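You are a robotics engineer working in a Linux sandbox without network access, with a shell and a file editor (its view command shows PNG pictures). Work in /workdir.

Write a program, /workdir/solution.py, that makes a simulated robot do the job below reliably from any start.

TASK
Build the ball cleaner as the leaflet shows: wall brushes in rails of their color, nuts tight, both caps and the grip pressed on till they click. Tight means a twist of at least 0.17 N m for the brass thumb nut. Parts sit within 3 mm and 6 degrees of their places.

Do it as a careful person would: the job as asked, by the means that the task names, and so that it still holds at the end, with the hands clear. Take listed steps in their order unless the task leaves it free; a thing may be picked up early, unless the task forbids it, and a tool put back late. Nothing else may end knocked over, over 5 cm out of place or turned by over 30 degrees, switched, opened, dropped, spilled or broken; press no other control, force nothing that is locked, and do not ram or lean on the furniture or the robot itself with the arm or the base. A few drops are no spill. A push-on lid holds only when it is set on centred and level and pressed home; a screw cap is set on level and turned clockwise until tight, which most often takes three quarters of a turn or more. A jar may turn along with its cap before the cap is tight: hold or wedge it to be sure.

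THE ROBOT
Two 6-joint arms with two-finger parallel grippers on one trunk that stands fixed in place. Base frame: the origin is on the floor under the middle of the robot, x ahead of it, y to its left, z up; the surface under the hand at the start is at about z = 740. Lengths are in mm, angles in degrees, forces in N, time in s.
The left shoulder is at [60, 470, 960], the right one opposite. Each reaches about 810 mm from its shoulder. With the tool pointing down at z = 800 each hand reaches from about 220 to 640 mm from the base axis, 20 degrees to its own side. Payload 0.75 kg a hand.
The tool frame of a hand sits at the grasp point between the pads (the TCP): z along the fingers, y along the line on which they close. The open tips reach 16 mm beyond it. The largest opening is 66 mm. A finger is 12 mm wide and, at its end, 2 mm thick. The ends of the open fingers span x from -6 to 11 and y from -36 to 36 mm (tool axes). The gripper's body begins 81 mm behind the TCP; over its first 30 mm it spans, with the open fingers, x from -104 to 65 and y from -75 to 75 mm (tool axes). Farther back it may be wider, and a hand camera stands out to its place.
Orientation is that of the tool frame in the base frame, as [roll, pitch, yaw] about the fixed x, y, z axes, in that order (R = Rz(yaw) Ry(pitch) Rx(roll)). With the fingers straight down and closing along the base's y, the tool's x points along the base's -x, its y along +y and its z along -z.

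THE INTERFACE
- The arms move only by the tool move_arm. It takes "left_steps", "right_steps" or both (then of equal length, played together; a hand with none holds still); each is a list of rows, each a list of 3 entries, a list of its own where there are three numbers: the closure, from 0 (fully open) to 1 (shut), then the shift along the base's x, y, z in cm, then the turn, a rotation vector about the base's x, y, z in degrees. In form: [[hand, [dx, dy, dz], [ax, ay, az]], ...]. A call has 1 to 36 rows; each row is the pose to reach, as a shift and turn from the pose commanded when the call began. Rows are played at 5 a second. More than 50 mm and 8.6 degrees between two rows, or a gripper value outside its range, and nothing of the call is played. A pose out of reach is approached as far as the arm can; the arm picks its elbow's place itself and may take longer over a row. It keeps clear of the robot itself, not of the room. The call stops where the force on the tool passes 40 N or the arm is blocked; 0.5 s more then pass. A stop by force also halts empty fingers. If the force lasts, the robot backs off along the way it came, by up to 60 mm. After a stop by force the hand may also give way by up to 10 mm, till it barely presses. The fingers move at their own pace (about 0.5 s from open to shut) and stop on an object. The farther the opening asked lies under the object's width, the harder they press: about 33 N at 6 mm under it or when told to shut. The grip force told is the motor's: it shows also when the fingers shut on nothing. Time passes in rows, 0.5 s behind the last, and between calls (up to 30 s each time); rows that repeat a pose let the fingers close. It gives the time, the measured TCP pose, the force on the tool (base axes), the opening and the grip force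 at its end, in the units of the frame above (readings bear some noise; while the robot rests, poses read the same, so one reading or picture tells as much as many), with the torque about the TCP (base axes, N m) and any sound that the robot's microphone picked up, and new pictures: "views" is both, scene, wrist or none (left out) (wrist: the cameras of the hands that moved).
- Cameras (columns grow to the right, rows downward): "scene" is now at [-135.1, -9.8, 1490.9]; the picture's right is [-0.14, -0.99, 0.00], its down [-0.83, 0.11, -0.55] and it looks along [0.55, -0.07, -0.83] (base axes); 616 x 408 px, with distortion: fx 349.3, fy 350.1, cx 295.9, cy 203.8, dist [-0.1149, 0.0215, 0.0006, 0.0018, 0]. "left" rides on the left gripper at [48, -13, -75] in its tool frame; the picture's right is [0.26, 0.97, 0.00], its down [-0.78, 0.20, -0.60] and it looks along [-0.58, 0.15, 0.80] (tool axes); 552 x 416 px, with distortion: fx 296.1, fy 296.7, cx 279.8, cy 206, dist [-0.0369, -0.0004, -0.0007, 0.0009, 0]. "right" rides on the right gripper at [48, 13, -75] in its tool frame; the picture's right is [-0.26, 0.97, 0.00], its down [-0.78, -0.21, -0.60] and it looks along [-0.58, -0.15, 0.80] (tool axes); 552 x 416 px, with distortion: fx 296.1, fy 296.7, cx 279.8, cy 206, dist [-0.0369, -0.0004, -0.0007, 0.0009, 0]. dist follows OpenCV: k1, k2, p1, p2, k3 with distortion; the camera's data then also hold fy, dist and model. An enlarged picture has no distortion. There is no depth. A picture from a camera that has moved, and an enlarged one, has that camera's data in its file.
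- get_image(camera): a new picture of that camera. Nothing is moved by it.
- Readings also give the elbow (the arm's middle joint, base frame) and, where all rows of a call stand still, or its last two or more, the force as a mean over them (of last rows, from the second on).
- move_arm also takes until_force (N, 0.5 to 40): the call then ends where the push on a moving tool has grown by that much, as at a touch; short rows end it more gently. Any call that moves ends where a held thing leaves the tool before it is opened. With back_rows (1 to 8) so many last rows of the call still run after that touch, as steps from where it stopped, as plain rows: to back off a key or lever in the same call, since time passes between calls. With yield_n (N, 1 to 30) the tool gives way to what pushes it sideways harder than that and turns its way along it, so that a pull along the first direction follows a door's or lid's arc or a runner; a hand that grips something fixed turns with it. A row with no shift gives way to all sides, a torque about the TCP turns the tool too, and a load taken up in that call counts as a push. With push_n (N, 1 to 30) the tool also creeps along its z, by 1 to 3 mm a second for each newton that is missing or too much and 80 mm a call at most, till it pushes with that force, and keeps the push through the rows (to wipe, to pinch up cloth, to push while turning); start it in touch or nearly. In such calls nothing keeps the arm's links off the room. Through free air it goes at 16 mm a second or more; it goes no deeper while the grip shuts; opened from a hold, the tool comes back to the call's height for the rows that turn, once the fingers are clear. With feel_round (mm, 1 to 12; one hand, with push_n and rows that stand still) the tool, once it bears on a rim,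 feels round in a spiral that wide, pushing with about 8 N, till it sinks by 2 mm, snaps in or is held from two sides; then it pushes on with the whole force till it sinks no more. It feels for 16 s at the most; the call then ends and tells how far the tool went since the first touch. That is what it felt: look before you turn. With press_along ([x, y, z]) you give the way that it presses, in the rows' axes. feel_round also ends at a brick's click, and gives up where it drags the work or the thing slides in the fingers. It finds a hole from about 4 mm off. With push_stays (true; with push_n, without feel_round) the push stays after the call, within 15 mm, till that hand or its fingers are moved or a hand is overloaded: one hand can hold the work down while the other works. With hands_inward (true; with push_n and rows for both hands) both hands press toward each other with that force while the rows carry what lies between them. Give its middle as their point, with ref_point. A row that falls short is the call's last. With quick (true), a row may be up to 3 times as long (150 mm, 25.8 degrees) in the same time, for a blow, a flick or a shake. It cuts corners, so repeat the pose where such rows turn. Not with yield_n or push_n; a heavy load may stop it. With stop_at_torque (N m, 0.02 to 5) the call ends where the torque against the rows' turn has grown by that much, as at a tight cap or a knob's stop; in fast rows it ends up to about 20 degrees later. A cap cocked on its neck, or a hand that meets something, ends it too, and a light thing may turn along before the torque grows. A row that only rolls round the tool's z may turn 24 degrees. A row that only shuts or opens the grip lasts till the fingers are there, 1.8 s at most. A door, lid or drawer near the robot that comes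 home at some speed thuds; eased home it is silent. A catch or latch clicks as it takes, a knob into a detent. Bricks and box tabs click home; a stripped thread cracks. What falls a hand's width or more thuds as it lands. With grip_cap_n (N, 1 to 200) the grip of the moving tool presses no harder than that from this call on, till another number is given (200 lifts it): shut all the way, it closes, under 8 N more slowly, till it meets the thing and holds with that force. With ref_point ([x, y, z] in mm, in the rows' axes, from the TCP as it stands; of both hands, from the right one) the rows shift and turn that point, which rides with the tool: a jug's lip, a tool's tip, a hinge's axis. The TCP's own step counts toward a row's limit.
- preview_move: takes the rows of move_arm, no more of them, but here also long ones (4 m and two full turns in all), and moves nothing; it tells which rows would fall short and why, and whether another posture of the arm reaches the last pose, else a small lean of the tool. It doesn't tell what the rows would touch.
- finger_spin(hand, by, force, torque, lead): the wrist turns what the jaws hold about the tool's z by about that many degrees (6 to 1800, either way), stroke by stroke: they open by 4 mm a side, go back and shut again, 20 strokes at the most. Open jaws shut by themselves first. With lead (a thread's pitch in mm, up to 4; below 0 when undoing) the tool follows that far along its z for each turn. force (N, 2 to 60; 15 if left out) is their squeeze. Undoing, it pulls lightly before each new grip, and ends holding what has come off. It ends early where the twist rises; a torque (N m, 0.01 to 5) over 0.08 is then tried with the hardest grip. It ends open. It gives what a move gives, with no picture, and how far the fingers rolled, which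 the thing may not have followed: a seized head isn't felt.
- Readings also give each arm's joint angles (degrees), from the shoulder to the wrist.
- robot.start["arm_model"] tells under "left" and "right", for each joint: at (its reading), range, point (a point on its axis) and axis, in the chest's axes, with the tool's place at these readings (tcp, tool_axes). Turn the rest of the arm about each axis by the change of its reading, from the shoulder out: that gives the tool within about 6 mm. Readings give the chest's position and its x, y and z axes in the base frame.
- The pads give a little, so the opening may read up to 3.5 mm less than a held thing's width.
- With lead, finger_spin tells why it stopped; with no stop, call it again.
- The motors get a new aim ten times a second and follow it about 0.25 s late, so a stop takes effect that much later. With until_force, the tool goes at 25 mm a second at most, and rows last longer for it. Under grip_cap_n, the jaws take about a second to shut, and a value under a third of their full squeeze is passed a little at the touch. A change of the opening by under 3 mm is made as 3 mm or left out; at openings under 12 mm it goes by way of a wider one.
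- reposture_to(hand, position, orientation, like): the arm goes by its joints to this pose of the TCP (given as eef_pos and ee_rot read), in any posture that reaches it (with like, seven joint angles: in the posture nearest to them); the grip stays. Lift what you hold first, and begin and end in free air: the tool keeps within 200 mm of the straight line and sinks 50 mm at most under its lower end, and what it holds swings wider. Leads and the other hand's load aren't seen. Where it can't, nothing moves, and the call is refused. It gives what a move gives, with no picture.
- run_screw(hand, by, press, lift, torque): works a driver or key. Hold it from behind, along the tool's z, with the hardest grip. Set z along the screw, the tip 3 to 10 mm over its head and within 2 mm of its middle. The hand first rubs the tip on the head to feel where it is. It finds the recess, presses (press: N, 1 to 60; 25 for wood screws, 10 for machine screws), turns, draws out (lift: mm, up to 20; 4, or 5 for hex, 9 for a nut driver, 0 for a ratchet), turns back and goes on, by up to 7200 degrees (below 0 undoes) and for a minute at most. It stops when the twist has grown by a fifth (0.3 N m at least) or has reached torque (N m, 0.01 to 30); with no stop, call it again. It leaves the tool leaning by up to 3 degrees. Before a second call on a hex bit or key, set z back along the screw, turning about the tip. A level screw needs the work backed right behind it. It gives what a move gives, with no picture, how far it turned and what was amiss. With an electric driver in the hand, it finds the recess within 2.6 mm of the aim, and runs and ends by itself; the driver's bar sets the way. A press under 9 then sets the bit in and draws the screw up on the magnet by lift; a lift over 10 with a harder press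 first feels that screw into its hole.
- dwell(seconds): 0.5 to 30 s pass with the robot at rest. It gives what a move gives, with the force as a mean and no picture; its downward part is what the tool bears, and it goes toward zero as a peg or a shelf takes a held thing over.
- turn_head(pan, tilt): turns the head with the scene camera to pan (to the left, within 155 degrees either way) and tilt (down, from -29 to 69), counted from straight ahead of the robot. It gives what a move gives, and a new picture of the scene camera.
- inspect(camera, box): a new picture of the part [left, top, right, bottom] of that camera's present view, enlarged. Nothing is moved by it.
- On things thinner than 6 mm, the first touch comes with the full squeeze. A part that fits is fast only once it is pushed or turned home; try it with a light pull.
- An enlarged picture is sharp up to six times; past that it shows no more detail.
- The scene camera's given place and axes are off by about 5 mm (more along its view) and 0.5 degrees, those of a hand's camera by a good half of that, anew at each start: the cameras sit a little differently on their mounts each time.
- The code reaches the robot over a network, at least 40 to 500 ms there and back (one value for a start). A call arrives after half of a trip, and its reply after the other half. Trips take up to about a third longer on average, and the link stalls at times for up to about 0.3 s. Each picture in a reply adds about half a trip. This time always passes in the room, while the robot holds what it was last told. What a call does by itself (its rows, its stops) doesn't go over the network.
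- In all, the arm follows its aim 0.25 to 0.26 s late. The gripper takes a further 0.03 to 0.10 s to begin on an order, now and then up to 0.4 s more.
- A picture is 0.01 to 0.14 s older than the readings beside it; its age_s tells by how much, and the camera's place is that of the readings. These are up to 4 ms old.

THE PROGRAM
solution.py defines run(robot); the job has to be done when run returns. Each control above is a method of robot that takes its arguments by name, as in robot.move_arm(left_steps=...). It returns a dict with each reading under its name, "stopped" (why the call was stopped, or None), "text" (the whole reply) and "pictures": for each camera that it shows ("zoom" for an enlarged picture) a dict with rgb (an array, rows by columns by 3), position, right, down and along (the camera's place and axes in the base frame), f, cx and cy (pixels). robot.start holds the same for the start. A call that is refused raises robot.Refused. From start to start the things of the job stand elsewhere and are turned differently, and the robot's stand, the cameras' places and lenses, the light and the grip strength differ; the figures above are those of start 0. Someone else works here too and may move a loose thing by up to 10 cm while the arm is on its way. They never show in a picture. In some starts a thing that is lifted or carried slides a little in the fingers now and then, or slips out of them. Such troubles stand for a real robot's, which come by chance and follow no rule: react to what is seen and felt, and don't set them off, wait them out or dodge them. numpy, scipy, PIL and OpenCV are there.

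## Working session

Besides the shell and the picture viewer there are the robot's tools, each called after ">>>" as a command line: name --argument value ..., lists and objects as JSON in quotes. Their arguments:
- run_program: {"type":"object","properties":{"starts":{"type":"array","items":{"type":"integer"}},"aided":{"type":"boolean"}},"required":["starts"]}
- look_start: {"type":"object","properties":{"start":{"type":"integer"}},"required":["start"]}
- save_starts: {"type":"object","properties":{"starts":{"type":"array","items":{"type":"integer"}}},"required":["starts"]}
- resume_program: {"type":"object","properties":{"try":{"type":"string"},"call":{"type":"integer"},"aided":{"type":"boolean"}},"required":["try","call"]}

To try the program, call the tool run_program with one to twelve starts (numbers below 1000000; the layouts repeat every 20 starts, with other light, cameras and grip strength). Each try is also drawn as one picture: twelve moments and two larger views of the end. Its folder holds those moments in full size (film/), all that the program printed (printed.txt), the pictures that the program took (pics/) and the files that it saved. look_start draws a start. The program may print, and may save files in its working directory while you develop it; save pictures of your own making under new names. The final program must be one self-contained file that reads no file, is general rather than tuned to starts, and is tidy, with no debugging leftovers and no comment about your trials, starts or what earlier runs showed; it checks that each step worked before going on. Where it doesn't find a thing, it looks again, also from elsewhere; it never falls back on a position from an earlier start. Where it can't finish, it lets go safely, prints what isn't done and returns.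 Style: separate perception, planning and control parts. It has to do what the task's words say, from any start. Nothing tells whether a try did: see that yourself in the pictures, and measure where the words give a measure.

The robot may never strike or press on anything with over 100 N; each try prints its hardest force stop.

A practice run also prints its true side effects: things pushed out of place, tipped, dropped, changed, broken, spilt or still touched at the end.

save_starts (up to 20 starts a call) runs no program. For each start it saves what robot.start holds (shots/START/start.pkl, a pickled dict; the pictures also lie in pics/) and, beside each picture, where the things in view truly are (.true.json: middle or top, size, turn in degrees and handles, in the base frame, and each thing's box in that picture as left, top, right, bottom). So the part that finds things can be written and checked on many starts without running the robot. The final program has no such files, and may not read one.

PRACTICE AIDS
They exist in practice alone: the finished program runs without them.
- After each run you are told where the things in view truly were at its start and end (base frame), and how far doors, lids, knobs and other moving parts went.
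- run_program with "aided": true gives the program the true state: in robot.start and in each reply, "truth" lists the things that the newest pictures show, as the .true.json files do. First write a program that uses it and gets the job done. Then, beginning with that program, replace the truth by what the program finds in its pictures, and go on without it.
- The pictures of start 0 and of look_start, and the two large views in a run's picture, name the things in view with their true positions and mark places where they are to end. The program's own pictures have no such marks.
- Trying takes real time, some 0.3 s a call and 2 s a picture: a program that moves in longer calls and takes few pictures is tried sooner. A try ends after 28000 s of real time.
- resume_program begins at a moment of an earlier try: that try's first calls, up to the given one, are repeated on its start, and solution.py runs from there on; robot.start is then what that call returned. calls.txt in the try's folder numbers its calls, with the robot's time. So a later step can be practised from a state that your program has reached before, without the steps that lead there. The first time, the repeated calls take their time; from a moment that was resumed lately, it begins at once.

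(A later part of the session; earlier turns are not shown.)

```bash
cd /workdir && cat src/c_vision.py src/d_belief.py
```

```text
# =============================================================================
# Perception: fitting the models to pictures
# =============================================================================

Fit = namedtuple("Fit", "pose cov share count")


class Picture:
    """One picture with its lens, the camera's pose as read, and its edges."""

    def __init__(self, data):
        self.rgb = np.asarray(data["rgb"])
        self.focal = np.array([data["f"], data.get("fy") or data["f"]])
        self.centre = np.array([data["cx"], data["cy"]])
        self.dist = np.zeros(5) if data.get("dist") is None else np.asarray(data["dist"], float)
        axes = np.column_stack([data["right"], data["down"], data["along"]])
        self.read = pose(data["position"], Rotation.from_matrix(axes).as_matrix())
        self.size = np.array(self.rgb.shape[1::-1])
        self.smooth = cv2.GaussianBlur(self.rgb.astype(np.float32), (0, 0), 0.7)
        tones = 40 * np.log(self.smooth + 40)
        slopes = [cv2.Sobel(tones, cv2.CV_32F, *axis, scale=0.125) for axis in ((1, 0), (0, 1))]
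        self.tensor = [(slopes[a] * slopes[b]).sum(2) for a, b in ((0, 0), (0, 1), (1, 1))]
        self.grain = max(0.25, float(np.sqrt(np.percentile((self.tensor[0] + self.tensor[2])[::3, ::3], 50))))
        self._likeness = {}

    def project(self, points):
        x, y = (points[:, :2] / np.maximum(points[:, 2:], 1)).T
        k1, k2, p1, p2, _ = self.dist
        r2 = np.minimum(x * x + y * y, 3.0)
        gain = 1 + r2 * (k1 + r2 * k2)
        bent = np.c_[x * gain + 2 * p1 * x * y + p2 * (r2 + 2 * x * x),
                     y * gain + 2 * p2 * x * y + p1 * (r2 + 2 * y * y)]
        return bent * self.focal + self.centre

    def shows(self, points, margin=3):
        pixels = self.project(points)
        return (points[:, 2] > 20) & np.all((pixels > margin) & (pixels < self.size - 1 - margin), axis=1)

    @cached_property
    def gaps(self):
        """For eight edge directions, each pixel's distance from the nearest such edge."""
        xx, xy, yy = (cv2.GaussianBlur(part, (0, 0), 0.8) for part in self.tensor)
        strength = np.sqrt(np.hypot(xx - yy, 2 * xy))
        angle = 0.5 * np.arctan2(2 * xy, xx - yy)
        slopes = [(100 * strength * f(angle)).astype(np.int16) for f in (np.cos, np.sin)]
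        limit = 100 * (0.5 + 1.5 * self.grain)
        edges = cv2.Canny(*slopes, 0.7 * limit, limit, L2gradient=True) > 0
        marks = [edges & (np.abs(wrap(np.degrees(angle) - 22.5 * k, 180)) < 20) for k in range(8)]
        return np.stack([cv2.distanceTransform((~mark).astype(np.uint8), cv2.DIST_L2, 3) for mark in marks])

    def indices(self, points):
        """Rows and columns of the pixels in which points of any array shape lie."""
        pixels = np.clip(self.project(points.reshape(-1, 3)) + 0.5, 0, self.size - 1).astype(int)
        return pixels[:, 1].reshape(points.shape[:-1]), pixels[:, 0].reshape(points.shape[:-1])

    def likeness(self, name, white):
        """How much each pixel looks like a colour, from 0 to 1."""
        if name not in self._likeness:
            colour, balanced = COLOURS[name], (self.smooth + 1) / white.astype(np.float32)
            brightness = balanced.mean(2)
            off = np.square(balanced / brightness[..., None] - np.float32(colour.tint)).sum(2) / colour.slack ** 2
            beyond = (brightness - np.clip(brightness, colour.dark, colour.bright)) / 0.07
            self._likeness[name] = np.exp(-off ** 2 - beyond ** 2)
        return self._likeness[name]

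    def colour_share(self, points, colours, white):
        """How well points, along the last axis of an array, show their colours."""
        rows, columns = self.indices(points)
        return np.mean([self.likeness(name, white)[rows[..., i], columns[..., i]]
                        for i, name in enumerate(colours)], axis=0)

    def edges_across(self, pixels, normals, reach):
        """Offsets and weights of the five strongest edges on a line across each pixel."""
        steps = np.arange(-reach - 2, reach + 3, dtype=np.float32)
        tones = 0
        for side in (-1.5, 0, 1.5):
            origins = pixels + side * normals[:, ::-1] * (1, -1)
            xs, ys = ((origins[:, k, None] + normals[:, k, None] * steps).astype(np.float32) for k in (0, 1))
            tones = tones + cv2.remap(self.smooth, xs, ys, cv2.INTER_LINEAR, borderMode=cv2.BORDER_REPLICATE)
        tones = tones * 40 / (tones.mean(1, keepdims=True) + 120)
        slope = np.linalg.norm(tones[:, 2:] - tones[:, :-2], axis=2) / 2
        before, here, after = slope[:, :-2], slope[:, 1:-1], slope[:, 2:]
        peaks = np.where((here > before) & (here >= after), here, 0)
        offsets = steps[2:-2] + 0.5 * (before - after) / np.minimum(before - 2 * here + after, -1e-6)
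        best = np.argsort(-peaks, axis=1)[:, :5]
        peaks = np.maximum(np.take_along_axis(peaks, best, 1) - self.grain, 0) ** 2
        weights = peaks / (peaks + (0.4 + self.grain) ** 2) * (peaks / (peaks[:, :1] + 1e-9)) ** 0.15
        return np.where(peaks > 0, np.take_along_axis(offsets, best, 1), 99), weights


class Outline:
    """The edge points of a rigid group of models that a camera sees.

    `members` are (model, pose in the group) and `blockers` are (model, pose in the camera's frame).
    """

    def __init__(self, picture, members, placed, blockers=(), limit=700):
        self.picture = picture
        eye = inverse(placed)[:3, 3]
        found = []
        for model, where in members:
            points, tangents, beside = model.edges(apply(inverse(where), eye))
            found.append((apply(where, points), tangents @ where[:3, :3].T, apply(where, beside)))
        points, tangents, beside = (np.vstack(column) for column in zip(*found))
        seen = np.flatnonzero(picture.shows(apply(placed, points)))
        seen = seen[thinned(len(seen), 2 * limit)]
        hiding = [member for member in members if isinstance(member[0], Model)]
        for model, where in hiding + [(model, inverse(placed) @ at) for model, at in blockers]:
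            if len(seen):
                local = inverse(where)
                seen = seen[~model.hides(apply(local, beside[seen]), apply(local, eye))]
        seen = seen[thinned(len(seen), limit)]
        self.points, self.tangents = points[seen], tangents[seen]

    def __len__(self):
        return len(self.points)

    def view(self, placed):
        """Pixels, edge normals, and the pixels' motion for each unit of twist."""
        spots = apply(placed, self.points)
        pixels = self.picture.project(spots)
        by_shift = np.stack([self.picture.project(spots + 0.01 * axis) - pixels
                             for axis in placed[:3, :3].T], axis=2) / 0.01
        by_turn = np.radians(np.cross(self.points[:, None], by_shift))
        runs = np.einsum("nij,nj->ni", by_shift, self.tangents)
        normals = runs[:, ::-1] * (1, -1) / (np.linalg.norm(runs, axis=1, keepdims=True) + 1e-9)
        return pixels, normals, np.concatenate([by_shift, by_turn], axis=2)


def thinned(count, limit):
    """Indices of at most `limit` of `count` things, spread over all of them."""
    return np.sort(np.random.default_rng(0).permutation(count)[:limit])


def sector(normals):
    return np.round(np.degrees(np.arctan2(normals[:, 1], normals[:, 0])) / 22.5).astype(int) % 8


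def sweep(picture, white, model, rest, turns, spots, step):
    """Tries a resting model at many spots and turns of its ground, all in the camera's frame.

    Returns the likely poses of the ground, the best first.
    """
    middle, tried = spots.mean(0), []
    slack = 1.5 + step * picture.focal[0] / middle[2]
    for rotation in turns:
        ground = pose(middle, rotation)
        points, colours = model.surface(inverse(ground @ rest)[:3, 3], 40)
        points = apply(rest, points) @ rotation.T
        rough = picture.colour_share(spots[:, None] + points[:8], colours[:8], white)
        likely = spots[np.argsort(-rough)[:max(60, len(spots) // 12)]]
        outline = Outline(picture, [(model, rest)], ground, limit=90)
        if len(outline):
            pixels = picture.indices(likely[:, None] + outline.points @ rotation.T)
            gaps = picture.gaps[(sector(outline.view(ground)[1]), *pixels)]
            scores = picture.colour_share(likely[:, None] + points, colours, white) \
                + np.maximum(1 - gaps / slack, 0).mean(1)
            tried += [(scores[i], pose(likely[i], rotation)) for i in np.argsort(-scores)[:30]]
    return [ground for score, ground in sorted(tried, key=lambda entry: -entry[0]) if score > 0.6]


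def colour_fit(picture, white, model, placed):
    """How well a model's colours show on it, and how well just beside it, where they should not."""
    eye = inverse(placed)[:3, 3]
    points, colours = model.surface(eye, 240)
    steps = np.cross(points - eye, np.random.default_rng(0).standard_normal(points.shape))
    beside = points + 6 * steps / np.linalg.norm(steps, axis=1, keepdims=True)
    free = np.flatnonzero(~model.trace(np.tile(eye, (len(points), 1)), 2 * beside - eye).any(1))
    return (picture.colour_share(apply(placed, points), colours, white),
            picture.colour_share(apply(placed, beside[free]), [colours[i] for i in free], white) if len(free) else 0)


def search(outline, placed, cov, keep=4):
    """Draws poses from the prior and returns the few whose edges lie nearest to the picture's."""
    picture, random = outline.picture, np.random.default_rng(0)
    pixels, normals, motion = (part[thinned(len(outline), 200)] for part in outline.view(placed))
    root = np.linalg.cholesky(cov)
    motion = (motion @ root).astype(np.float32)
    scatter = np.sqrt(np.square(motion).sum((1, 2)).mean())
    direction = sector(normals)

    def cost(draws, slack):
        spots = pixels[:, :, None] + motion @ draws.T.astype(np.float32) + 0.5
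        xs, ys = (np.clip(spots[:, k].astype(int), 0, picture.size[k] - 1) for k in (0, 1))
        gaps = np.minimum(picture.gaps[direction[:, None], ys, xs] / slack, 1)
        return gaps.mean(0) + 0.004 * np.square(draws).sum(1)

    def distinct(draws, costs, count, apart):
        order = np.argsort(costs)[:400]
        draws, shifts = draws[order], motion[::10] @ draws[order].T
        free, chosen = np.ones(len(draws), bool), []
        while free.any() and len(chosen) < count:
            chosen.append(np.argmax(free))
            free &= np.sqrt(np.square(shifts - shifts[..., chosen[-1], None]).sum(1).mean(0)) > apart
        return draws[chosen]

    draws = 1.3 * random.standard_normal((2500, 6))
    draws[0] = 0
    slack = max(3.0, 0.35 * scatter)
    seeds = distinct(draws, cost(draws, slack), 10, 0.7 * slack)
    stiffness = np.einsum("nij,nik->jk", motion, motion) / len(motion)
    while True:
        step = np.linalg.cholesky(np.linalg.inv(stiffness / (0.3 * slack) ** 2 + 4 * np.eye(6)))
        slack = max(2.5, 0.75 * slack)
        draws = seeds[:, None] + random.standard_normal((len(seeds), 80, 6)) @ step.T
        draws[:, 0] = seeds
        costs = cost(draws.reshape(-1, 6), slack).reshape(len(seeds), -1)
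        seeds = draws[np.arange(len(seeds)), costs.argmin(1)]
        if slack == 2.5:
            return [root @ seed for seed in distinct(seeds, costs.min(1), keep, 2.0)]


def refine(outline, prior, cov, twist, windows=(2.5, 1.8, 1.2, 0.9)):
    """Pulls the outline onto the nearest edges; returns the twist, its information and the support."""
    stiffness = np.linalg.inv(cov)
    for window in windows:
        pixels, normals, motion = outline.view(prior @ twist_pose(twist))
        offsets, strengths = outline.picture.edges_across(pixels, normals, int(3 * window) + 1)
        rows = np.einsum("ni,nij->nj", normals, motion)
        worth = min(1.0, 60 / len(outline)) / 0.6 ** 2
        change = np.zeros(6)
        for _ in range(4):
            nearness = strengths * np.exp(-0.5 * np.square((offsets - (rows @ change)[:, None]) / window))
            weights = worth * nearness / (nearness.sum(1, keepdims=True) + 0.15)
            information = rows.T @ (rows * weights.sum(1, keepdims=True))
            pull = rows.T @ (weights * offsets).sum(1)
            change = np.linalg.solve(information + stiffness, pull - stiffness @ twist)
        twist = twist + change
    return twist, information, float(nearness.max(1).mean())


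def fit(picture, members, prior, cov, blockers=()):
    """The pose of a group of models in the camera's frame, from a prior with its covariance.

    The result's share tells how much of the outline lies on edges of the picture.
    """
    outline = Outline(picture, members, prior, blockers)
    if len(outline) < 12:
        return Fit(prior, cov, 0.0, len(outline))
    stiffness = np.linalg.inv(cov)
    tries = [refine(outline, prior, cov, seed) for seed in [np.zeros(6)] + search(outline, prior, cov)]
    twist = max(tries, key=lambda found: found[2] - 0.004 * found[0] @ stiffness @ found[0])[0]
    outline = Outline(picture, members, prior @ twist_pose(twist), blockers)
    if len(outline) < 12:
        return Fit(prior, cov, 0.0, len(outline))
    twist, information, share = refine(outline, prior, cov, twist, (1.8, 1.2, 0.9, 0.9))
    return Fit(prior @ twist_pose(twist), np.linalg.inv(information + stiffness), share, len(outline))


# =============================================================================
# Perception: what is believed about all poses, with their errors
# =============================================================================


class Belief:
    """One Kalman filter over the errors of the arms, the cameras and the things."""

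    def __init__(self):
        self.cov = np.zeros((0, 0))
        self.owners = []

    def add(self, owner, cov):
        slot = slice(len(self.cov), len(self.cov) + len(cov))
        self.cov = block_diag(self.cov, cov)
        self.owners.append(owner)
        return slot

    def redefine(self, slot, rows, cov=0):
        """Makes some errors a mix of the present ones, plus new noise."""
        change = np.eye(len(self.cov))
        change[slot] = rows
        self.cov = change @ self.cov @ change.T
        self.cov[slot, slot] += cov

    def learn(self, rows, before, shift, after):
        """Takes in that a mix of errors with covariance `before` is `shift`, with covariance `after`."""
        gain = self.cov @ rows.T @ np.linalg.inv(before)
        self.cov -= gain @ (before - after) @ gain.T
        self.cov = (self.cov + self.cov.T) / 2
        change = gain @ shift
        for owner in self.owners:
            owner.correct(change[owner.slot])


class Frame:
    """A frame that rides on another one; the belief holds the error of its pose there."""

    def __init__(self, belief, parent, local, cov):
        self.belief, self.parent, self.local = belief, parent, local
        self.slot = belief.add(self, cov)

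    @property
    def pose(self):
        return self.parent.pose @ self.local if self.parent else self.local

    def rows(self):
        """How the belief's errors move this frame, in its own axes."""
        rows = np.zeros((6, len(self.belief.cov)))
        rows[:, self.slot] = np.eye(6)
        return rows + adjoint(inverse(self.local)) @ self.parent.rows() if self.parent else rows

    def correct(self, change):
        self.local = self.local @ twist_pose(change)

    def seen_from(self, other):
        """Its pose in another frame, and how the belief's errors change that."""
        local = inverse(other.pose) @ self.pose
        return local, self.rows() - adjoint(inverse(local)) @ other.rows()

    def ride_on(self, parent):
        self.local, rows = self.seen_from(parent)
        self.parent = parent
        self.belief.redefine(self.slot, rows)

    def shift(self, offset):
        """Moves the frame by an offset in its own axes, and its errors with it."""
        self.local = self.local @ offset
        self.belief.redefine(self.slot, adjoint(inverse(offset)) @ np.eye(len(self.belief.cov))[self.slot])

    def put(self, parent, local, cov):
        """Forgets what was known of it."""
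        self.parent, self.local = parent, local
        self.belief.redefine(self.slot, 0, cov)

    def loosen(self, cov):
        self.belief.cov[self.slot, self.slot] += cov

    def constrain(self, mixes, shifts, sigmas):
        """Takes in that some mixes of its own twist have the given values, within `sigmas`."""
        rows = np.zeros((len(mixes), len(self.belief.cov)))
        rows[:, self.slot] = mixes
        before = rows @ self.belief.cov @ rows.T + spread(*sigmas)
        self.belief.learn(rows, before, np.asarray(shifts, float), 0 * before)


class Thing(Frame):
    """A part, a board or the tub; it has no parent as long as it is not found.

    `doubt` is the covariance of how it may shift unnoticed, `grasp` tells how it was last held,
    `fast` whether it is screwed or pressed on, and `misses` where a hand has looked for it in vain.
    """

    def __init__(self, belief, name):
        super().__init__(belief, None, np.eye(4), np.eye(6))
        self.name = name
        self.period, self.share, self.model = KINDS[name]
        self.size = np.linalg.norm(self.model.high - self.model.low)
        self.doubt, self.grasp, self.fast, self.misses = None, None, False, []

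    @property
    def root(self):
        """The lowest thing of the stack that it stands in."""
        return self.parent.root if isinstance(self.parent, Thing) else self

    @property
    def corners(self):
        return apply(self.pose, np.where(CUBE > 0, self.model.high, self.model.low))

    @property
    def top(self):
        return apply(self.pose, self.model.hull)[:, 2].max()

    def lose(self):
        """Takes it to be missing; its pose then tells where it was last."""
        self.put(None, self.pose, np.eye(6))

    def miss(self):
        """Notes that a hand did not find it where it was believed to be."""
        if not self.fast:
            self.misses.append(self.pose)
            self.lose()

    def rides_on(self, frame):
        return self.parent is frame or isinstance(self.parent, Thing) and self.parent.rides_on(frame)


class Chain:
    """The kinematics of one arm, as the robot gives them."""

    JOINTS = [0, 1, 3, 4, 5, 6]

    def __init__(self, model, chest):
        self.rest, self.limits = (np.array(model[key])[self.JOINTS] for key in ("at", "range"))
        self.points = apply(chest, np.array(model["point"])[self.JOINTS])
        self.axes = np.array(model["axis"])[self.JOINTS] @ chest[:3, :3].T
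        self.axes /= np.linalg.norm(self.axes, axis=1, keepdims=True)
        tool_axes = Rotation.from_matrix(np.transpose(model["tool_axes"])).as_matrix()
        self.tool = chest @ pose(model["tcp"], tool_axes)

    def links(self, joints):
        """The tool's pose, and a point on each joint's axis with its direction."""
        moved, points, axes = np.eye(4), [], []
        for point, axis, angle in zip(self.points, self.axes, joints - self.rest):
            points.append(apply(moved, point))
            axes.append(moved[:3, :3] @ axis)
            rotation = turn(axis * angle)
            moved = moved @ pose(point - rotation @ point, rotation)
        return moved @ self.tool, np.array(points), np.array(axes)

    def forward(self, joints):
        """The tool's pose, and its twist in its own axes for a degree of each joint."""
        tool, points, axes = self.links(joints)
        shifts = np.radians(np.cross(axes, tool[:3, 3] - points))
        return tool, np.hstack([shifts @ tool[:3, :3], axes @ tool[:3, :3]]).T

    def levers(self, joints):
        """The lever with which the hand's weight turns each joint."""
        tool, points, axes = self.links(joints)
        return -np.cross(axes, apply(tool, (0, 0, -110)) - points)[:, 2]

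    def guess(self, goal):
        """An elbow-up posture from which to solve for a pose."""
        def bearing(tool):
            away = apply(tool, (0, 0, -200)) - self.points[0]
            return np.degrees(np.arctan2(away[1], away[0]))

        swing = self.rest[0] + wrap(bearing(goal) - bearing(self.tool)) * self.axes[0, 2]
        joints = np.array([swing, 35, 90, 0, 55, 0])
        tool, motion = self.forward(joints)
        joints[5] = yaw_of(inverse(tool) @ goal) * motion[5, 5]
        return joints

    def solve(self, goal, joints):
        """Joint angles near `joints` that give this pose, or None."""
        joints, worth = np.array(joints, float), np.array([1, 1, 1, 3, 3, 3.0])
        for _ in range(40):
            tool, motion = self.forward(joints)
            miss, motion = worth * pose_twist(inverse(tool) @ goal), worth[:, None] * motion
            if np.abs(miss).max() < 0.01:
                return joints
            step = np.linalg.solve(motion.T @ motion + 0.01 * np.eye(6), motion.T @ miss)
            joints += step * min(1, 25 / np.abs(step).max())
            joints[2] = max(joints[2], self.limits[2, 0])
        return None


class Linkage:
    """Where an arm's wrist truly is: its joint readings with errors that are learnt from pictures.

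    Each joint has a fixed offset, a sag under its load, and a rest that drifts as the arm moves.
    """

    OFFSET = np.array([1.5, 1.5, 1.5, 2.5, 2.5, 2.5])
    SAG = np.array([0.01, 1.0, 1.0, 1.5, 1.5, 0.01])
    DRIFT = np.array([0.15, 0.15, 0.2, 0.35, 0.35, 0.35])

    def __init__(self, belief, chain, joints):
        self.belief, self.chain, self.joints = belief, chain, joints
        self.errors = np.zeros((3, 6))
        self.slot = belief.add(self, spread(*self.OFFSET, *self.SAG, *self.DRIFT))
        self._pose = None

    def shares(self, joints):
        """How much of each kind of error each joint shows in this posture."""
        return np.array([np.ones(6), self.chain.levers(joints) / (400, 400, 300, 100, 100, 100), np.ones(6)])

    def true_joints(self, joints):
        return joints + (self.errors * self.shares(joints)).sum(0)

    @property
    def pose(self):
        if self._pose is None:
            self._pose = self.chain.links(self.true_joints(self.joints))[0]
        return self._pose

    def rows(self):
        motion = self.chain.forward(self.true_joints(self.joints))[1]
        rows = np.zeros((6, len(self.belief.cov)))
        rows[:, self.slot] = np.hstack([motion * share for share in self.shares(self.joints)])
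        return rows

    def correct(self, change):
        self.errors += change.reshape(3, 6)
        self._pose = None

    def read(self, joints):
        kept = np.exp(-np.linalg.norm(joints - self.joints) / 60)
        drift = slice(self.slot.stop - 6, self.slot.stop)
        self.belief.redefine(drift, kept * np.eye(len(self.belief.cov))[drift],
                             (1 - kept ** 2) * spread(*self.DRIFT))
        self.errors[2] *= kept
        self.joints, self._pose = joints, None

    def solve(self, goal, guess):
        """The readings at which the wrist truly has this pose, or None."""
        true = self.chain.solve(goal, self.true_joints(guess))
        if true is None:
            return None
        joints = true
        for _ in range(2):
            joints = joints + true - self.true_joints(joints)
        return joints
```

```bash
cd /workdir && cat src/e_scene.py
```

```text
# =============================================================================
# Perception: finding and following the things in pictures
# =============================================================================

Shot = namedtuple("Shot", "picture camera")
Area = namedtuple("Area", "middle half")
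# How a thing lies on its patch of ground, and how far it may be off that.
Stance = namedtuple("Stance", "rest slack fallen")
Sighting = namedtuple("Sighting", "score ground stance shot")
TABLE_HEIGHT = 740.0
TABLE = Area((500, 0), (250, 560))
TILES = [Area((x, y), (148, 210)) for x in (292, 578) for y in (0, 390, -390)]
GOOD_SCORE, FINGERS_SHARE, ENOUGH_POINTS = 0.98, 0.6, 25
BASES = ("board", "tub")
BEARERS = (*BASES, "floor brush", "lid")
FALLEN_SLACK = spread(0, 0, 1.5, 4, 4, 0)


def standing(shift, yaw):
    """Covariance of a thing that stands flat."""
    return spread(shift, shift, 0.15, 0.08, 0.08, yaw)


def laid_out(thing):
    """The stance in which a thing stands in the kit."""
    height = ON_PEGS.get(thing.name, 0)
    return Stance(upright(z=height), spread(0, 0, 4, 0.3, 0.3, 0) * bool(height), False)


def alike(first, second, distance, any_yaw=False):
    """Tells whether two poses are within a distance, and turned about the same way."""
    change = np.linalg.norm(first - second, axis=0)
    return change[3] < distance and change[2 * any_yaw:3].max() < 0.43


def grid(area, step):
    """Spots that cover an area."""
    axes = [np.arange(centre - reach, centre + reach + step / 2, step) for centre, reach in zip(*area)]
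    return np.array(np.meshgrid(*axes)).reshape(2, -1).T


def on_table(area, step):
    return np.insert(grid(area, step), 2, TABLE_HEIGHT, axis=1)


def table_colour(shot):
    """The colour that the bare table has in a picture, beside which all others are judged."""
    spots = apply(inverse(shot.camera.pose), on_table(TABLE, 12))
    samples = shot.picture.smooth[shot.picture.indices(spots[shot.picture.shows(spots)])]
    blueness = samples[:, 2] / samples.sum(1)
    pale = samples.sum(1) > 0.8 * np.median(samples.sum(1))
    return np.median(samples[pale & (blueness >= np.percentile(blueness[pale], 65))], axis=0)


class Scene:
    """The things on the table and the three cameras that see them."""

    def __init__(self, body, belief):
        self.body, self.belief = body, belief
        self.table = Frame(belief, None, upright(z=TABLE_HEIGHT), spread(0.01, 0.01, 2, 0.01, 0.01, 0.01))
        self.neck = Frame(belief, None, np.eye(4), np.eye(6))
        self.head = Frame(belief, self.neck, np.eye(4), spread(5, 5, 8, 0.5, 0.5, 0.5))
        self.kit = [Thing(belief, name) for name in KIT]
        self.tub = self.kit[KIT.index("tub")]
        self.overview, self.white = None, None

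    @property
    def things(self):
        return [thing for thing in self.kit if thing.root.parent]

    @property
    def missing(self):
        return [thing for thing in self.kit if not thing.parent]

    def named(self, name):
        return [thing for thing in self.things if thing.name == name]

    def turning_with(self, thing):
        """What rides on the rotor, the topmost first, if a thing is the rotor or one of those."""
        riders = [rider for rider in self.things for rotor in self.named("rotor") if rider.rides_on(rotor)]
        return sorted(riders, key=lambda rider: -rider.top) if thing.name == "rotor" or thing in riders else []

    def turn_head(self, pan, tilt):
        self.overview = Picture(self.body.call("turn_head", pan=pan, tilt=tilt)["pictures"]["scene"])
        self.neck.put(None, self.overview.read, spread(1, 1, 1, 0.15, 0.15, 0.15))
        self.white = table_colour(Shot(self.overview, self.head))

    def hand_shot(self, arm):
        reply = self.body.call("get_image", camera=arm.side)
        return Shot(Picture(reply["pictures"][arm.side]), arm.camera)

    def zoom(self, points, margin=15):
        """An enlarged scene picture that shows some points."""
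        spots = apply(inverse(self.head.pose), points)
        pixels, size = self.overview.project(spots), self.overview.size
        half = np.ptp(pixels, axis=0) / 2 + margin * self.overview.focal / spots[:, 2].mean()
        half = size / 2 * np.clip(np.max(2 * half / size), 1 / 7, 1)
        middle = np.clip((pixels.min(0) + pixels.max(0)) / 2, half, size - half)
        box = np.r_[middle - half, middle + half].round().astype(int).tolist()
        return Shot(Picture(self.body.call("inspect", camera="scene", box=box)["pictures"]["zoom"]), self.head)

    def blockers(self, shot, seen=()):
        """All that can hide the things `seen`, in the camera's frame."""
        lumps = [(thing.model, thing.pose) for thing in self.things if thing not in seen and thing.name != "board"]
        for arm in self.body.arms:
            lumps += [(lump, arm.tool.pose @ at) for lump, at in fingers(arm.width)]
            lumps += [] if shot.camera is arm.camera else arm.lumps()
        to_camera = inverse(shot.camera.pose)
        return [(lump, to_camera @ at) for lump, at in lumps + [(TRUNK, np.eye(4))]]

    def match(self, shot, frame, members, blockers, least, doubt=None):
        """Fits models that ride on a frame to a picture; learns from a fit with the `least` share and returns it.

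        Where the frame fits clearly better once `doubt` is allowed for, it is taken to have shifted.
        """
        prior, rows = frame.seen_from(shot.camera)
        points = np.vstack([apply(at, model.points) for model, at in members])
        sight = np.r_[(points.min(0) + points.max(0)) / 2 - inverse(prior)[:3, 3], 0, 0, 0]
        sight *= 0.001 + 0.15 / np.linalg.norm(np.ptp(points, axis=0))
        cov = rows @ self.belief.cov @ rows.T + spread(0.1, 0.1, 0.1, 0.1, 0.1, 0.1) + np.outer(sight, sight)
        found = fit(shot.picture, members, prior, cov, blockers)
        if doubt is not None and found.share < 0.8 and found.count >= ENOUGH_POINTS:
            shifted = fit(shot.picture, members, prior, cov + doubt, blockers)
            better = found.share + max(0.08, 8 / found.count)
            if shifted.share > max(better, least + 0.04) and shifted.count >= ENOUGH_POINTS:
                frame.loosen(doubt)
                found, cov = shifted, cov + doubt
        if found.share >= least:
            self.belief.learn(rows, cov, pose_twist(inverse(prior) @ found.pose), found.cov)
        return found

    def measure(self, shot, thing, doubt=None):
        """Measures a thing, and the tub or a board with what stands firmly on it.

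        Tells whether it is there, or None if it is hidden.
        """
        group = [thing] + [other for other in self.things
                           if other.parent is thing and thing.parent is self.table and other.name != "rotor"]
        members = [(member.model, inverse(thing.pose) @ member.pose) for member in group]
        found = self.match(shot, thing, members, self.blockers(shot, group), thing.share,
                           thing.doubt if doubt is None else doubt)
        return True if found.share >= thing.share else False if found.count >= ENOUGH_POINTS else None

    def calibrate(self, arm, picture):
        """Finds how a hand's camera sits, from its view of its own fingers."""
        found = self.match(Shot(picture, arm.camera), arm.tool, fingers(arm.width), (), FINGERS_SHARE)
        return found.share >= FINGERS_SHARE

    def realign(self, shot, thing):
        """Tells apart the turns at which a thing looks nearly the same; returns by how much it was mistaken."""
        turns, detail = LOOKALIKES[thing.name]
        placed, blockers = thing.seen_from(shot.camera)[0], self.blockers(shot, [thing])
        cov = spread(0.3, 0.3, 0.5, 0.2, 0.2, 1.5)
        best = max(turns, key=lambda yaw: fit(shot.picture, [(detail, np.eye(4))], placed @ upright(yaw=yaw), cov,
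                                              blockers + [(thing.model, placed @ upright(yaw=yaw))]).share)
        thing.shift(upright(yaw=best))
        return best

    @property
    def bearers(self):
        """The things on which a fallen part may come to lie."""
        return [thing for thing in self.things if thing.name in BEARERS and tilt_of(thing.pose) < 10]

    def support(self, spots, bearers):
        """The height of the table and of each of some things over each spot."""
        heights = [np.full(len(spots), self.table.pose[2, 3])]
        for bearer in bearers:
            local = apply(inverse(bearer.pose), np.insert(spots, 2, bearer.pose[2, 3], axis=1))
            heights.append(bearer.pose[2, 3] + bearer.model.top(local[:, :2]))
        return np.array(heights)

    def explained(self, shot, thing, placed):
        """Tells whether known things show where a thing would, at a pose in the camera's frame."""
        points = apply(placed, thing.model.surface(inverse(placed)[:3, 3], 60)[0])
        met = np.zeros(len(points), bool)
        for other in self.things:
            if (other.name == "board") == (thing.name == "board"):
                local = inverse(other.pose) @ shot.camera.pose
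                ends = points * (1.008 if other.name in BEARERS else 2)
                met |= other.model.trace(np.tile(local[:3, 3], (len(points), 1)), apply(local, ends)).any(1)
        return met.mean() > 0.6

    def seeds(self, shot, white, thing, area, stance):
        """Yields the likely poses of the ground under a thing in some stance, with their covariance."""
        to_camera, step = inverse(shot.camera.pose), max(3.0, thing.size / 45)
        spots = grid(area, step)
        bearers = [] if thing.name in BASES else self.bearers if stance.fallen else self.named("board")
        spots = apply(to_camera, np.c_[spots, self.support(spots, bearers).max(0)])
        spots = spots[shot.picture.shows(spots)]
        period = thing.period if abs(stance.rest[2, 2]) > 0.999 else 360
        yaw_step = max(6.0, np.degrees(3 * step / thing.size))
        turns = [to_camera[:3, :3] @ turn((0, 0, yaw)) for yaw in np.arange(0, period or 1, yaw_step)]
        cov = stance.slack + spread(step, step, 0.3, 0.3, 0.3, 0.6 * yaw_step if period else 0.01)
        tried = []
        for ground in sweep(shot.picture, white, thing.model, stance.rest, turns, spots, step) if len(spots) else ():
            if not any(alike(ground, other, thing.size / 4) for other in tried) \
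                    and not self.explained(shot, thing, ground @ stance.rest):
                tried.append(ground)
                yield ground, cov

    def judge(self, shot, white, thing, stance, ground, cov):
        """Fits a thing to a picture from a guess, and scores how well its edges and colours show."""
        blockers = self.blockers(shot, [other for other in self.things if not stance.fallen])
        for _ in range(2):
            found = fit(shot.picture, [(thing.model, stance.rest)], ground, cov, blockers)
            ground = found.pose
        inside, beside = colour_fit(shot.picture, white, thing.model, ground @ stance.rest)
        if thing.name in MIRRORING:
            inside = max(inside, min(0.85, 2 * inside))
        placed = shot.camera.pose @ ground
        score = found.share + 0.6 * inside - 0.5 * beside + 0.2 * (thing.name in BASES) \
            - 0.1 * sum(alike(placed @ stance.rest, miss, 6, not thing.period) for miss in thing.misses)
        plain = inside > 0.5 and found.share > thing.share and found.count >= ENOUGH_POINTS \
            and shot.picture.shows(apply(ground @ stance.rest, thing.model.hull)).mean() > 0.85
        return Sighting(score if plain else score - 1, placed, stance, shot)

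    def sightings(self, shot, thing, area, stances):
        """The poses in an area at which a picture seems to show a thing, the best first."""
        white = self.white if shot.camera is self.head else table_colour(shot)
        found = [self.judge(shot, white, thing, stance, *seed)
                 for stance in stances for seed in islice(self.seeds(shot, white, thing, area, stance), 5)]
        return sorted(found, key=lambda sighting: -sighting.score)

    def accept(self, thing, sightings):
        """Takes a thing to lie at the best of some sightings if that is good; tells whether it is."""
        score, placed, stance, shot = max(sightings, key=lambda sighting: sighting.score, default=[0] * 4)
        if score < GOOD_SCORE:
            return False
        boards = [] if thing.name in BASES else self.named("board")
        index = self.support(placed[None, :2, 3], boards).argmax()
        parent = ([self.table] + boards)[index]
        local = inverse(parent.pose) @ placed
        if not stance.fallen:
            local = upright(*local[:2, 3], parent.model.high[2] if index else 0, yaw_of(local) if thing.period else 0)
        yaw = 4 if thing.period or stance.fallen else 0.01
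        thing.put(parent, local @ stance.rest, carried(inverse(stance.rest), standing(12, yaw) + stance.slack))
        thing.doubt = carried(inverse(stance.rest), standing(4, yaw))
        self.measure(shot, thing)
        return True

    def comb(self, views, things):
        """Looks for things that stand as they are laid out, in some shots with the area to search in each."""
        in_vain = set()
        for thing in things:
            if thing.name in in_vain or not self.accept(thing, [
                    found for shot, area in views for found in self.sightings(shot, thing, area, [laid_out(thing)])]):
                in_vain.add(thing.name)

    def hunt(self, thing, shot, area, hints):
        """Looks for a thing that may have fallen, in an area and at some poses; tells whether it is found.

        What the head sees is checked in close-ups.
        """
        stances = [laid_out(thing)] + [Stance(rest, FALLEN_SLACK, True) for rest in rests(thing.name)]
        found = self.sightings(shot, thing, area, stances)
        if shot.camera is self.head:
            reach, spots = 0.6 * thing.size * CUBE, []
            for sighting in found:
                if all(np.linalg.norm(sighting.ground[:3, 3] - spot) > 25 for spot in spots):
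                    spots.append(sighting.ground[:3, 3])
            found = [close for spot in spots[:3]
                     for close in self.sightings(self.zoom(spot + reach), thing, Area(spot[:2], (15, 15)), stances)]
            stance = Stance(np.eye(4), spread(1.5, 1.5, 5, 3, 3, 3), True)
            found += [self.judge(self.zoom(apply(hint, reach)), self.white, thing, stance,
                                 inverse(self.head.pose) @ hint, stance.slack) for hint in hints]
        return self.accept(thing, found)

    def review(self, base):
        """Takes a close look at the tub or a board, and at what is on it; what is gone is then missing."""
        shot = self.zoom(np.vstack([base.corners, base.corners + 50 * UP]), 5)
        if self.measure(shot, base) is False:
            shot = self.zoom(base.corners, 110)
            if not self.measure(shot, base, standing(45, 12)):
                base.lose()
        for thing in self.things:
            if thing.parent is base and base is not self.tub and self.measure(shot, thing) is False:
                thing.lose()
        return shot

    def survey(self):
        """Checks from the head where the things are, and looks over the boards for those that are missing."""
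        self.comb([(Shot(self.overview, self.head), TABLE)], [base for base in self.missing if base.name in BASES])
        for tub in self.named("tub"):
            self.review(tub)
        views = [(self.review(board), Area(board.pose[:2, 3], np.ptp(board.corners, axis=0)[:2] / 2))
                 for board in self.named("board")]
        self.comb(views, [thing for thing in self.missing if thing.grasp is None])
```

```bash
cd /workdir && cat src/ea_plan.py
```

```text
# =============================================================================
# Planning: where each part goes, and how it is held on the way
# =============================================================================


class Halt(Exception):
    """Something cannot be done; the text says what."""


class Mishap(Halt):
    """Something did not go as expected, and is worth another try."""


class Grasp:
    """How a part is held: the fingers close along the y of a frame on it, and lean about that.

    `flat` faces also fix its turn in the fingers. Dear grasps open less, to get into tight places.
    """

    def __init__(self, frame, lean, width, flat, cost):
        self.width, self.flat, self.cost = width, flat, cost
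        self.frame, self.tool = frame, frame @ hand_pose((0, 0, 0), 0, lean)
        self.opening = min(OPEN, width + (18 if cost < 7.5 else 11)) if width else 0


class Place(namedtuple("Place", "base seat entry leave rest")):
    """A seat on a base; a part meets it at the height `entry`, is brought down to `leave` and stays at `rest`."""

    @property
    def pose(self):
        return self.base.pose @ self.seat

    def offset_of(self, part):
        """How far a part is from the seat, along the axes of the base."""
        return (inverse(self.base.pose) @ part.pose - self.seat)[:3, 3]

    def tool_for(self, part, height, aside=(0, 0)):
        """The tool's pose that holds a part at a height over the seat."""
        return self.base.pose @ pose((*aside, height)) @ self.seat @ inverse(part.local)


TURNS = [upright(yaw=yaw) for yaw in range(0, 360, 20)]
USUAL_LEANS = (0, 10, 18, 26, 34, 42)
# A part that lies on its side or on its head is taken and turned up with any lean.
ANY_LEANS = range(-180, 180, 10)
SIDE_LEANS = (-90, -63, -50, -40, -25, 50, 63, 90)


def grasps(spots, width, flat=False, leans=USUAL_LEANS, best=0):
    """Grasps at spots that are given as (spot, yaw, cost)."""
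    return [Grasp(upright(*spot, yaw), lean, width, flat, cost + abs(lean - best) / 10)
            for spot, yaw, cost in spots for lean in leans]


def all_round(height, cost=0):
    return [((0, 0, height), yaw, cost) for yaw in range(0, 360, 20)]


def end_grasps(spot, length, step):
    """Grasps across the length of a part that lies on its side."""
    return [Grasp(upright(*spot, yaw) @ pose(rotation=turn((side, 0, 0))), 0, length, True, 16)
            for yaw in range(10, 370, step) for side in (-90, 90)]


def round_grasps(height, width, fallen_height, length):
    """Grasps on a round part: the usual ones, and dearer ones for when it has fallen over."""
    return grasps(all_round(height), width) + grasps(all_round(fallen_height, 4), width, leans=ANY_LEANS) \
        + end_grasps((0, 0, length / 2), length, 20)


BRUSH_GRASPS = grasps([((-1, 0, 55), 0, 0), ((1, 0, 55), 180, 3)], 40, True, (-20, -10, *USUAL_LEANS), 18) \
    + grasps([((-3.5, 0, z), yaw, 6) for z in (54, 6) for yaw in (0, 180)], 40, True, ANY_LEANS[4:-3]) \
    + end_grasps((-3.5, 0, 30), 60, 10)
GRASPS = {
    "floor brush": grasps(all_round(20), 23),
    "red wall brush": BRUSH_GRASPS,
    "blue wall brush": BRUSH_GRASPS,
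    "rotor": grasps(all_round(60), 12) + grasps(all_round(55, 4), 12, leans=SIDE_LEANS),
    "seal ring": grasps([((*polar(75, ear + side * 24), height), ear + side * 114, cost)
                         for ear in (0, 110, -110) for side in (-1, 1) for height, cost in ((3, 0), (7, 4))], 9, True),
    "lid": grasps([((*PORT, 13), yaw, cost) for yaw, cost in ((30, 0), (-30, 0), (0, 1), (150, 2), (-150, 2))], 49),
    "nut": round_grasps(11, 25, 10, 17),
    "port cap": round_grasps(9, 58, 5, 13),
    "bushing": round_grasps(15, 30, 11, 19),
    "crank": grasps([((0, -16, 9), -90, 0), ((0, -16, 9), 90, 3)], 22.5, True)
    + grasps([((*CRANK_PIN, 25), yaw, 6) for yaw in (0, 180)], 8, leans=ANY_LEANS[4:-3]),
    "shaft cap": round_grasps(9, 20.6, 7, 15.5),
    "grip": round_grasps(22, 21.6, 22, 40),
}
# The wrist turns a nut about the tool's own axis.
SPIN_HEIGHT = 11.5
SPINS = grasps([((*polar(-PINCH[0], yaw), SPIN_HEIGHT), yaw, 0) for yaw in range(0, 360, 20)], 25, leans=(0,))
TUB_BY_WALL = grasps([((-74.5, 0, 68), yaw, cost) for yaw, cost in ((-90, 0), (90, 0.5))], 9, True, (15, 26, 34))
TUB_BY_POST = grasps([((0, 0, 44), yaw, 0) for yaw in (-90, 90)], 8, leans=(0, 10, 18))
TUB_BY_PORT = grasps([((*PORT, RIM + 18), yaw, 0) for yaw in range(0, 360, 30)], 49)
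TUB_BY_CAP = grasps([((*PORT, RIM + 23), yaw, 0) for yaw in range(0, 360, 30)], 58)


def pokes(part):
    """Ways to set shut fingertips on the top of a part."""
    return grasps(all_round(part.model.high[2] + TIP), 0, leans=(0, 10))


def swivels(grip):
    """Grasps in which the grip can tip along with the crank that it stands on."""
    return grasps([((0, 0, 22), side + off - yaw_of(grip.local), abs(off) / 5)
                   for side in (-90, 90) for off in (0, -20, 20)], 21.6, leans=(0, 10))


# A step sets a part on the first free seat of its base, and leaves it "loose", "pressed" or "screwed".
Step = namedtuple("Step", "part base seats entry leave finish")
LEAFLET = [
    Step("floor brush", "tub", [upright(z=FLOOR)], POST_TOP - FLOOR, 0, "loose"),
    *[Step(f"{colour} wall brush", "tub", [upright(*polar(62.75, angle), FLOOR, angle)
                                           for angle in RAILS if RAILS[angle] == colour], RAIL_TOP - FLOOR, 25, "loose")
      for colour in ("red", "blue", "red", "blue")],
    Step("rotor", "tub", [upright(z=40)], POST_TOP - 40, 0, "loose"),
    Step("seal ring", "tub", [upright(z=RIM)], STUD_TOP - RIM, 6, "loose"),
    Step("lid", "tub", [upright(z=RIM + 5)], STUD_TOP - RIM - 5, 1, "loose"),
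    *[Step("nut", "tub", [upright(*at, RIM + 10) for at in STUDS], STUD_TOP - RIM - 10, 7, "screwed")] * 3,
    Step("port cap", "lid", [upright(*PORT, 9)], 8, 1, "pressed"),
    Step("bushing", "lid", [upright(z=-1.5)], 46.5, 0, "loose"),
    Step("crank", "rotor", [upright(z=69)], 18.5, 0, "loose"),
    Step("grip", "crank", [upright(*CRANK_PIN, CRANK_TOP)], 25, 7, "pressed"),
    Step("shaft cap", "rotor", [upright(z=81)], 6.5, 2.5, "pressed"),
]
# Here both hands reach all of the tub from straight above.
WORKPLACE = upright(292, -35, 0, 6)
FAR = 80
BARE_TABLE = Area((370, 0), (120, 360))
# A held part is first looked at this far over the entry of its seat.
HOVER = 32


def handy(tool):
    """Tells whether a hand points downward, with its fingers about level with each other and its body over the table."""
    return tool[2, 2] < -0.42 and abs(tool[2, 1]) < 0.35 and apply(tool, PALM_CORNERS)[:, 2].min() > TABLE_HEIGHT - 6


def style(thing, arm, grasp):
    """What matters of a hold: with a round thing, not the side from which it is taken."""
    return arm, grasp if thing.period else (grasp.width, *grasp.tool[2].round(2))


class Planner:
    """Chooses the arm, the grasp and the seat, within reach and clear of all things."""

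    def __init__(self, arms, scene):
        self.arms, self.scene = arms, scene

    def clear(self, tool, opening, but):
        """Tells whether the hand at a pose is free of the trunk, the table and all things but one."""
        lumps = [(lump, tool @ at) for lump, at in fingers(opening)] + [(lump, tool) for lump in PALM]
        corners = np.vstack([apply(at, lump.vertices) for lump, at in lumps])
        bearers = [bearer for bearer in self.scene.bearers if bearer.name in ("board", "lid") and bearer is not but]
        if TRUNK.meets(corners, 20) or np.any(corners[:, 2] < self.scene.support(corners[:, :2], bearers).max(0) - 2.5):
            return False
        points = np.vstack([np.zeros((0, 3))] + [apply(thing.pose, thing.model.points) for thing in self.scene.things
                                                 if thing is not but and thing.name != "board"])
        points = points[np.linalg.norm(points - tool[:3, 3], axis=1) < 180]
        return not any(lump.meets(apply(inverse(at), points), 1.5) for lump, at in lumps)

    def reaches(self, arm, tool):
        """Tells whether an arm reaches a pose with its wrist neither straight nor rolled to its end."""
        joints = arm.posture(tool) if arm.stretch(tool) < arm.REACH - 6 and arm.bend(tool) > 15 else None
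        return joints is not None and abs(joints[5]) < 165 and abs(joints[3]) < 100 and joints[4] > 10

    def workable(self, arm, tool, rise, opening, but):
        """Tells whether an arm can come straight down to a pose from some height."""
        return self.reaches(arm, lifted(tool, rise)) and self.reaches(arm, tool) and self.clear(tool, opening, but)

    def awkwardness(self, arm, tool):
        """A cost for turning the wrist far, for holding it straight and for reaching far."""
        away = tool[:3, 3] - arm.shoulder
        twist = wrap(yaw_of(tool @ DOWN) - np.degrees(np.arctan2(away[1], away[0])))
        return (twist / 130) ** 2 + (22 / (arm.bend(tool) + 1)) ** 2 + (arm.stretch(tool) / 600) ** 4

    def holds(self, thing, where, choices):
        """Yields the workable styles of some grasps on a thing at a pose as (cost, arm, grasp), best first."""
        ranked = [(grasp.cost + self.awkwardness(arm, where @ grasp.tool), arm, grasp)
                  for grasp in choices if handy(where @ grasp.tool) for arm in self.arms]
        found = set()
        for cost, arm, grasp in sorted(ranked, key=lambda entry: entry[0]):
            if style(thing, arm, grasp) not in found \
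                    and self.workable(arm, where @ grasp.tool, 50, grasp.opening, thing):
                found.add(style(thing, arm, grasp))
                yield cost, arm, grasp

    def hold(self, thing, choices):
        """The best arm and grasp for a thing where it stands."""
        for _, arm, grasp in self.holds(thing, thing.pose, choices):
            return arm, grasp
        raise Mishap(f"no hand can reach the {thing.name}")

    def handles(self, distance):
        """The grasps by which the tub, with what is on it by now, is drawn over a distance."""
        riders = [thing.name for thing in self.scene.things if thing.rides_on(self.scene.tub)]
        if "lid" in riders:
            return TUB_BY_CAP if "port cap" in riders else TUB_BY_PORT
        return TUB_BY_WALL if riders or distance > FAR else TUB_BY_POST

    def delivery(self, arm, part, grasp, places, limit=np.inf):
        """The cost and the first of some places that suits a part that is held in some way, or None."""
        turned = [(rank, place._replace(seat=place.seat @ spin))
                  for rank, place in enumerate(places) for spin in TURNS[:1 if part.period else None]]
        ranked = [(3 * rank + self.awkwardness(arm, place.pose @ grasp.tool), place)
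                  for rank, place in turned if handy(place.pose @ grasp.tool)]
        for cost, place in sorted(ranked, key=lambda entry: entry[0]):
            tool = lifted(place.pose @ grasp.tool, place.leave)
            if cost < limit and self.workable(arm, tool, place.entry + HOVER - place.leave, grasp.width + 8, part):
                return cost, place
        return None

    def direct(self, part, places):
        """The best arm and grasp to take a part to one of some places, or None."""
        best, least = None, np.inf
        for cost, arm, grasp in self.holds(part, part.pose, GRASPS[part.name]):
            if cost >= least:
                break
            found = self.delivery(arm, part, grasp, places, least - cost)
            if found:
                best, least = (arm, grasp), cost + found[0]
        return best

    def seats(self, part, step):
        """The places of a step that no other part has taken."""
        bases = self.scene.named(step.base)
        if not bases:
            raise Mishap(f"the {step.base} is not in sight")
        rest = 0 if step.finish == "loose" else step.leave
        places = [Place(bases[0], seat, step.entry, step.leave, rest) for seat in step.seats]
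        return [place for place in places if not any(
            twin is not part and twin.parent is place.base and np.linalg.norm(place.offset_of(twin)[:2]) < 15
            for twin in self.scene.named(part.name))]

    def sitting_poses(self, part, step):
        """The poses that a part may have once it is set on one of its seats."""
        return [lifted(place.pose, height) for place in (self.seats(part, step) if self.scene.named(step.base) else ())
                for height in {0, place.leave}]

    def stops(self, part, poses):
        """Places all over the bare table with room for a hand and for a part in one of some poses."""
        spots = grid(BARE_TABLE, 40)
        size = np.abs(np.r_[part.model.low[:2], part.model.high[:2]]).max()
        for thing in self.scene.things:
            if thing is not part:
                local = apply(inverse(thing.pose), np.insert(spots, 2, thing.pose[2, 3], axis=1))
                outside = np.maximum(np.maximum(thing.model.low - local, local - thing.model.high), 0)
                spots = spots[np.linalg.norm(outside, axis=1) > size + (20 if thing.name == "board" else 45)]
        apart = []
        for spot in sorted(spots, key=lambda spot: abs(spot[1] - WORKPLACE[1, 3])):
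            if all(np.linalg.norm(spot - other) > 75 for other in apart):
                apart.append(spot)
        return [Place(self.scene.table, upright(*spot, 0, yaw) @ rest, 0, 0, 0) for rest in poses
                for spot in apart for yaw in range(0, 360, 45 if part.period or abs(rest[2, 2]) < 0.999 else 360)]

    def stages(self, part, places):
        """Yields the stops from which a part gets on to some places: in one move, then in two, and so on."""
        stops, choices = self.stops(part, rests(part.name)), GRASPS[part.name]
        styles = {style(part, arm, grasp): (arm, grasp) for arm in self.arms for grasp in choices}
        while places:
            onward = {key for key, (arm, grasp) in styles.items() if self.delivery(arm, part, grasp, places)}
            useful = [grasp for grasp in choices if any(style(part, arm, grasp) in onward for arm in self.arms)]
            places, farther = [], []
            for stop in stops:
                if any(style(part, *hold[1:]) in onward for hold in self.holds(part, stop.pose, useful)):
                    places.append(stop)
                    yield stop
                else:
                    farther.append(stop)
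            stops, styles = farther, {key: hold for key, hold in styles.items() if key not in onward}

    def detour(self, part, holds, places):
        """One of some arms and grasps, and a stop on the way to some places; with no places, any stop will do.

        A wall brush that gets nowhere from its back is stood on end, from where it tips onto its bristles.
        """
        on_end = self.stops(part, [np.eye(4)])
        stops = chain(self.stages(part, places), on_end, self.stages(part, on_end)) if places \
            else self.stops(part, rests(part.name))
        for stop in stops if holds else ():
            for arm, grasp in holds:
                found = self.delivery(arm, part, grasp, [stop])
                if found:
                    return arm, grasp, found[1]
        raise Mishap(f"no hand can bring the {part.name} to its place")

    def pick(self, part, step):
        """The arm and the grasp that take a part to its seat, or else to a stop on the way there."""
        places = self.seats(part, step)
        return self.direct(part, places) or self.detour(
            part, [hold[1:] for hold in self.holds(part, part.pose, GRASPS[part.name])], places)[:2]

    def place(self, arm, part, places):
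        """Where to bring a held part: to one of some places if its grasp will do, else to a stop."""
        found = self.delivery(arm, part, part.grasp, places)
        return found[1] if found else self.detour(part, [(arm, part.grasp)], places)[2]

    def seat_of(self, part, step):
        """The place of a step in which a part sits, or is as deep as it goes before it is made fast, or None."""
        for place in self.seats(part, step) if part.parent else ():
            off = inverse(place.pose) @ part.pose
            if np.linalg.norm(off[:2, 3]) < 2.7 and -4 < off[2, 3] < place.rest + (4.7 if place.rest else 2.7) \
                    and tilt_of(off) < 12 and (not part.period or abs(yaw_of(off)) < 5.5):
                return place
        return None

    def crank_error(self, crank):
        """By how much the crank points off its way in the leaflet."""
        return abs(yaw_of(inverse(self.scene.tub.pose) @ crank.pose))

    def lookouts(self, spots):
        """Yields for each of some spots an arm, the pose from which its camera looks down on it, and the spot."""
        for spot in spots:
            arm = max(self.arms, key=lambda arm: arm.sign * spot[1])
            away = spot - arm.shoulder[:2]
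            goals = [hand_pose((*spot, TABLE_HEIGHT), np.degrees(np.arctan2(away[1], away[0])), lean)
                     @ pose((25, 0, -190)) for lean in (0, 15, 30)]
            for goal in [goal for goal in goals if self.workable(arm, goal, 0, OPEN, None)][:1]:
                yield arm, goal, spot
```

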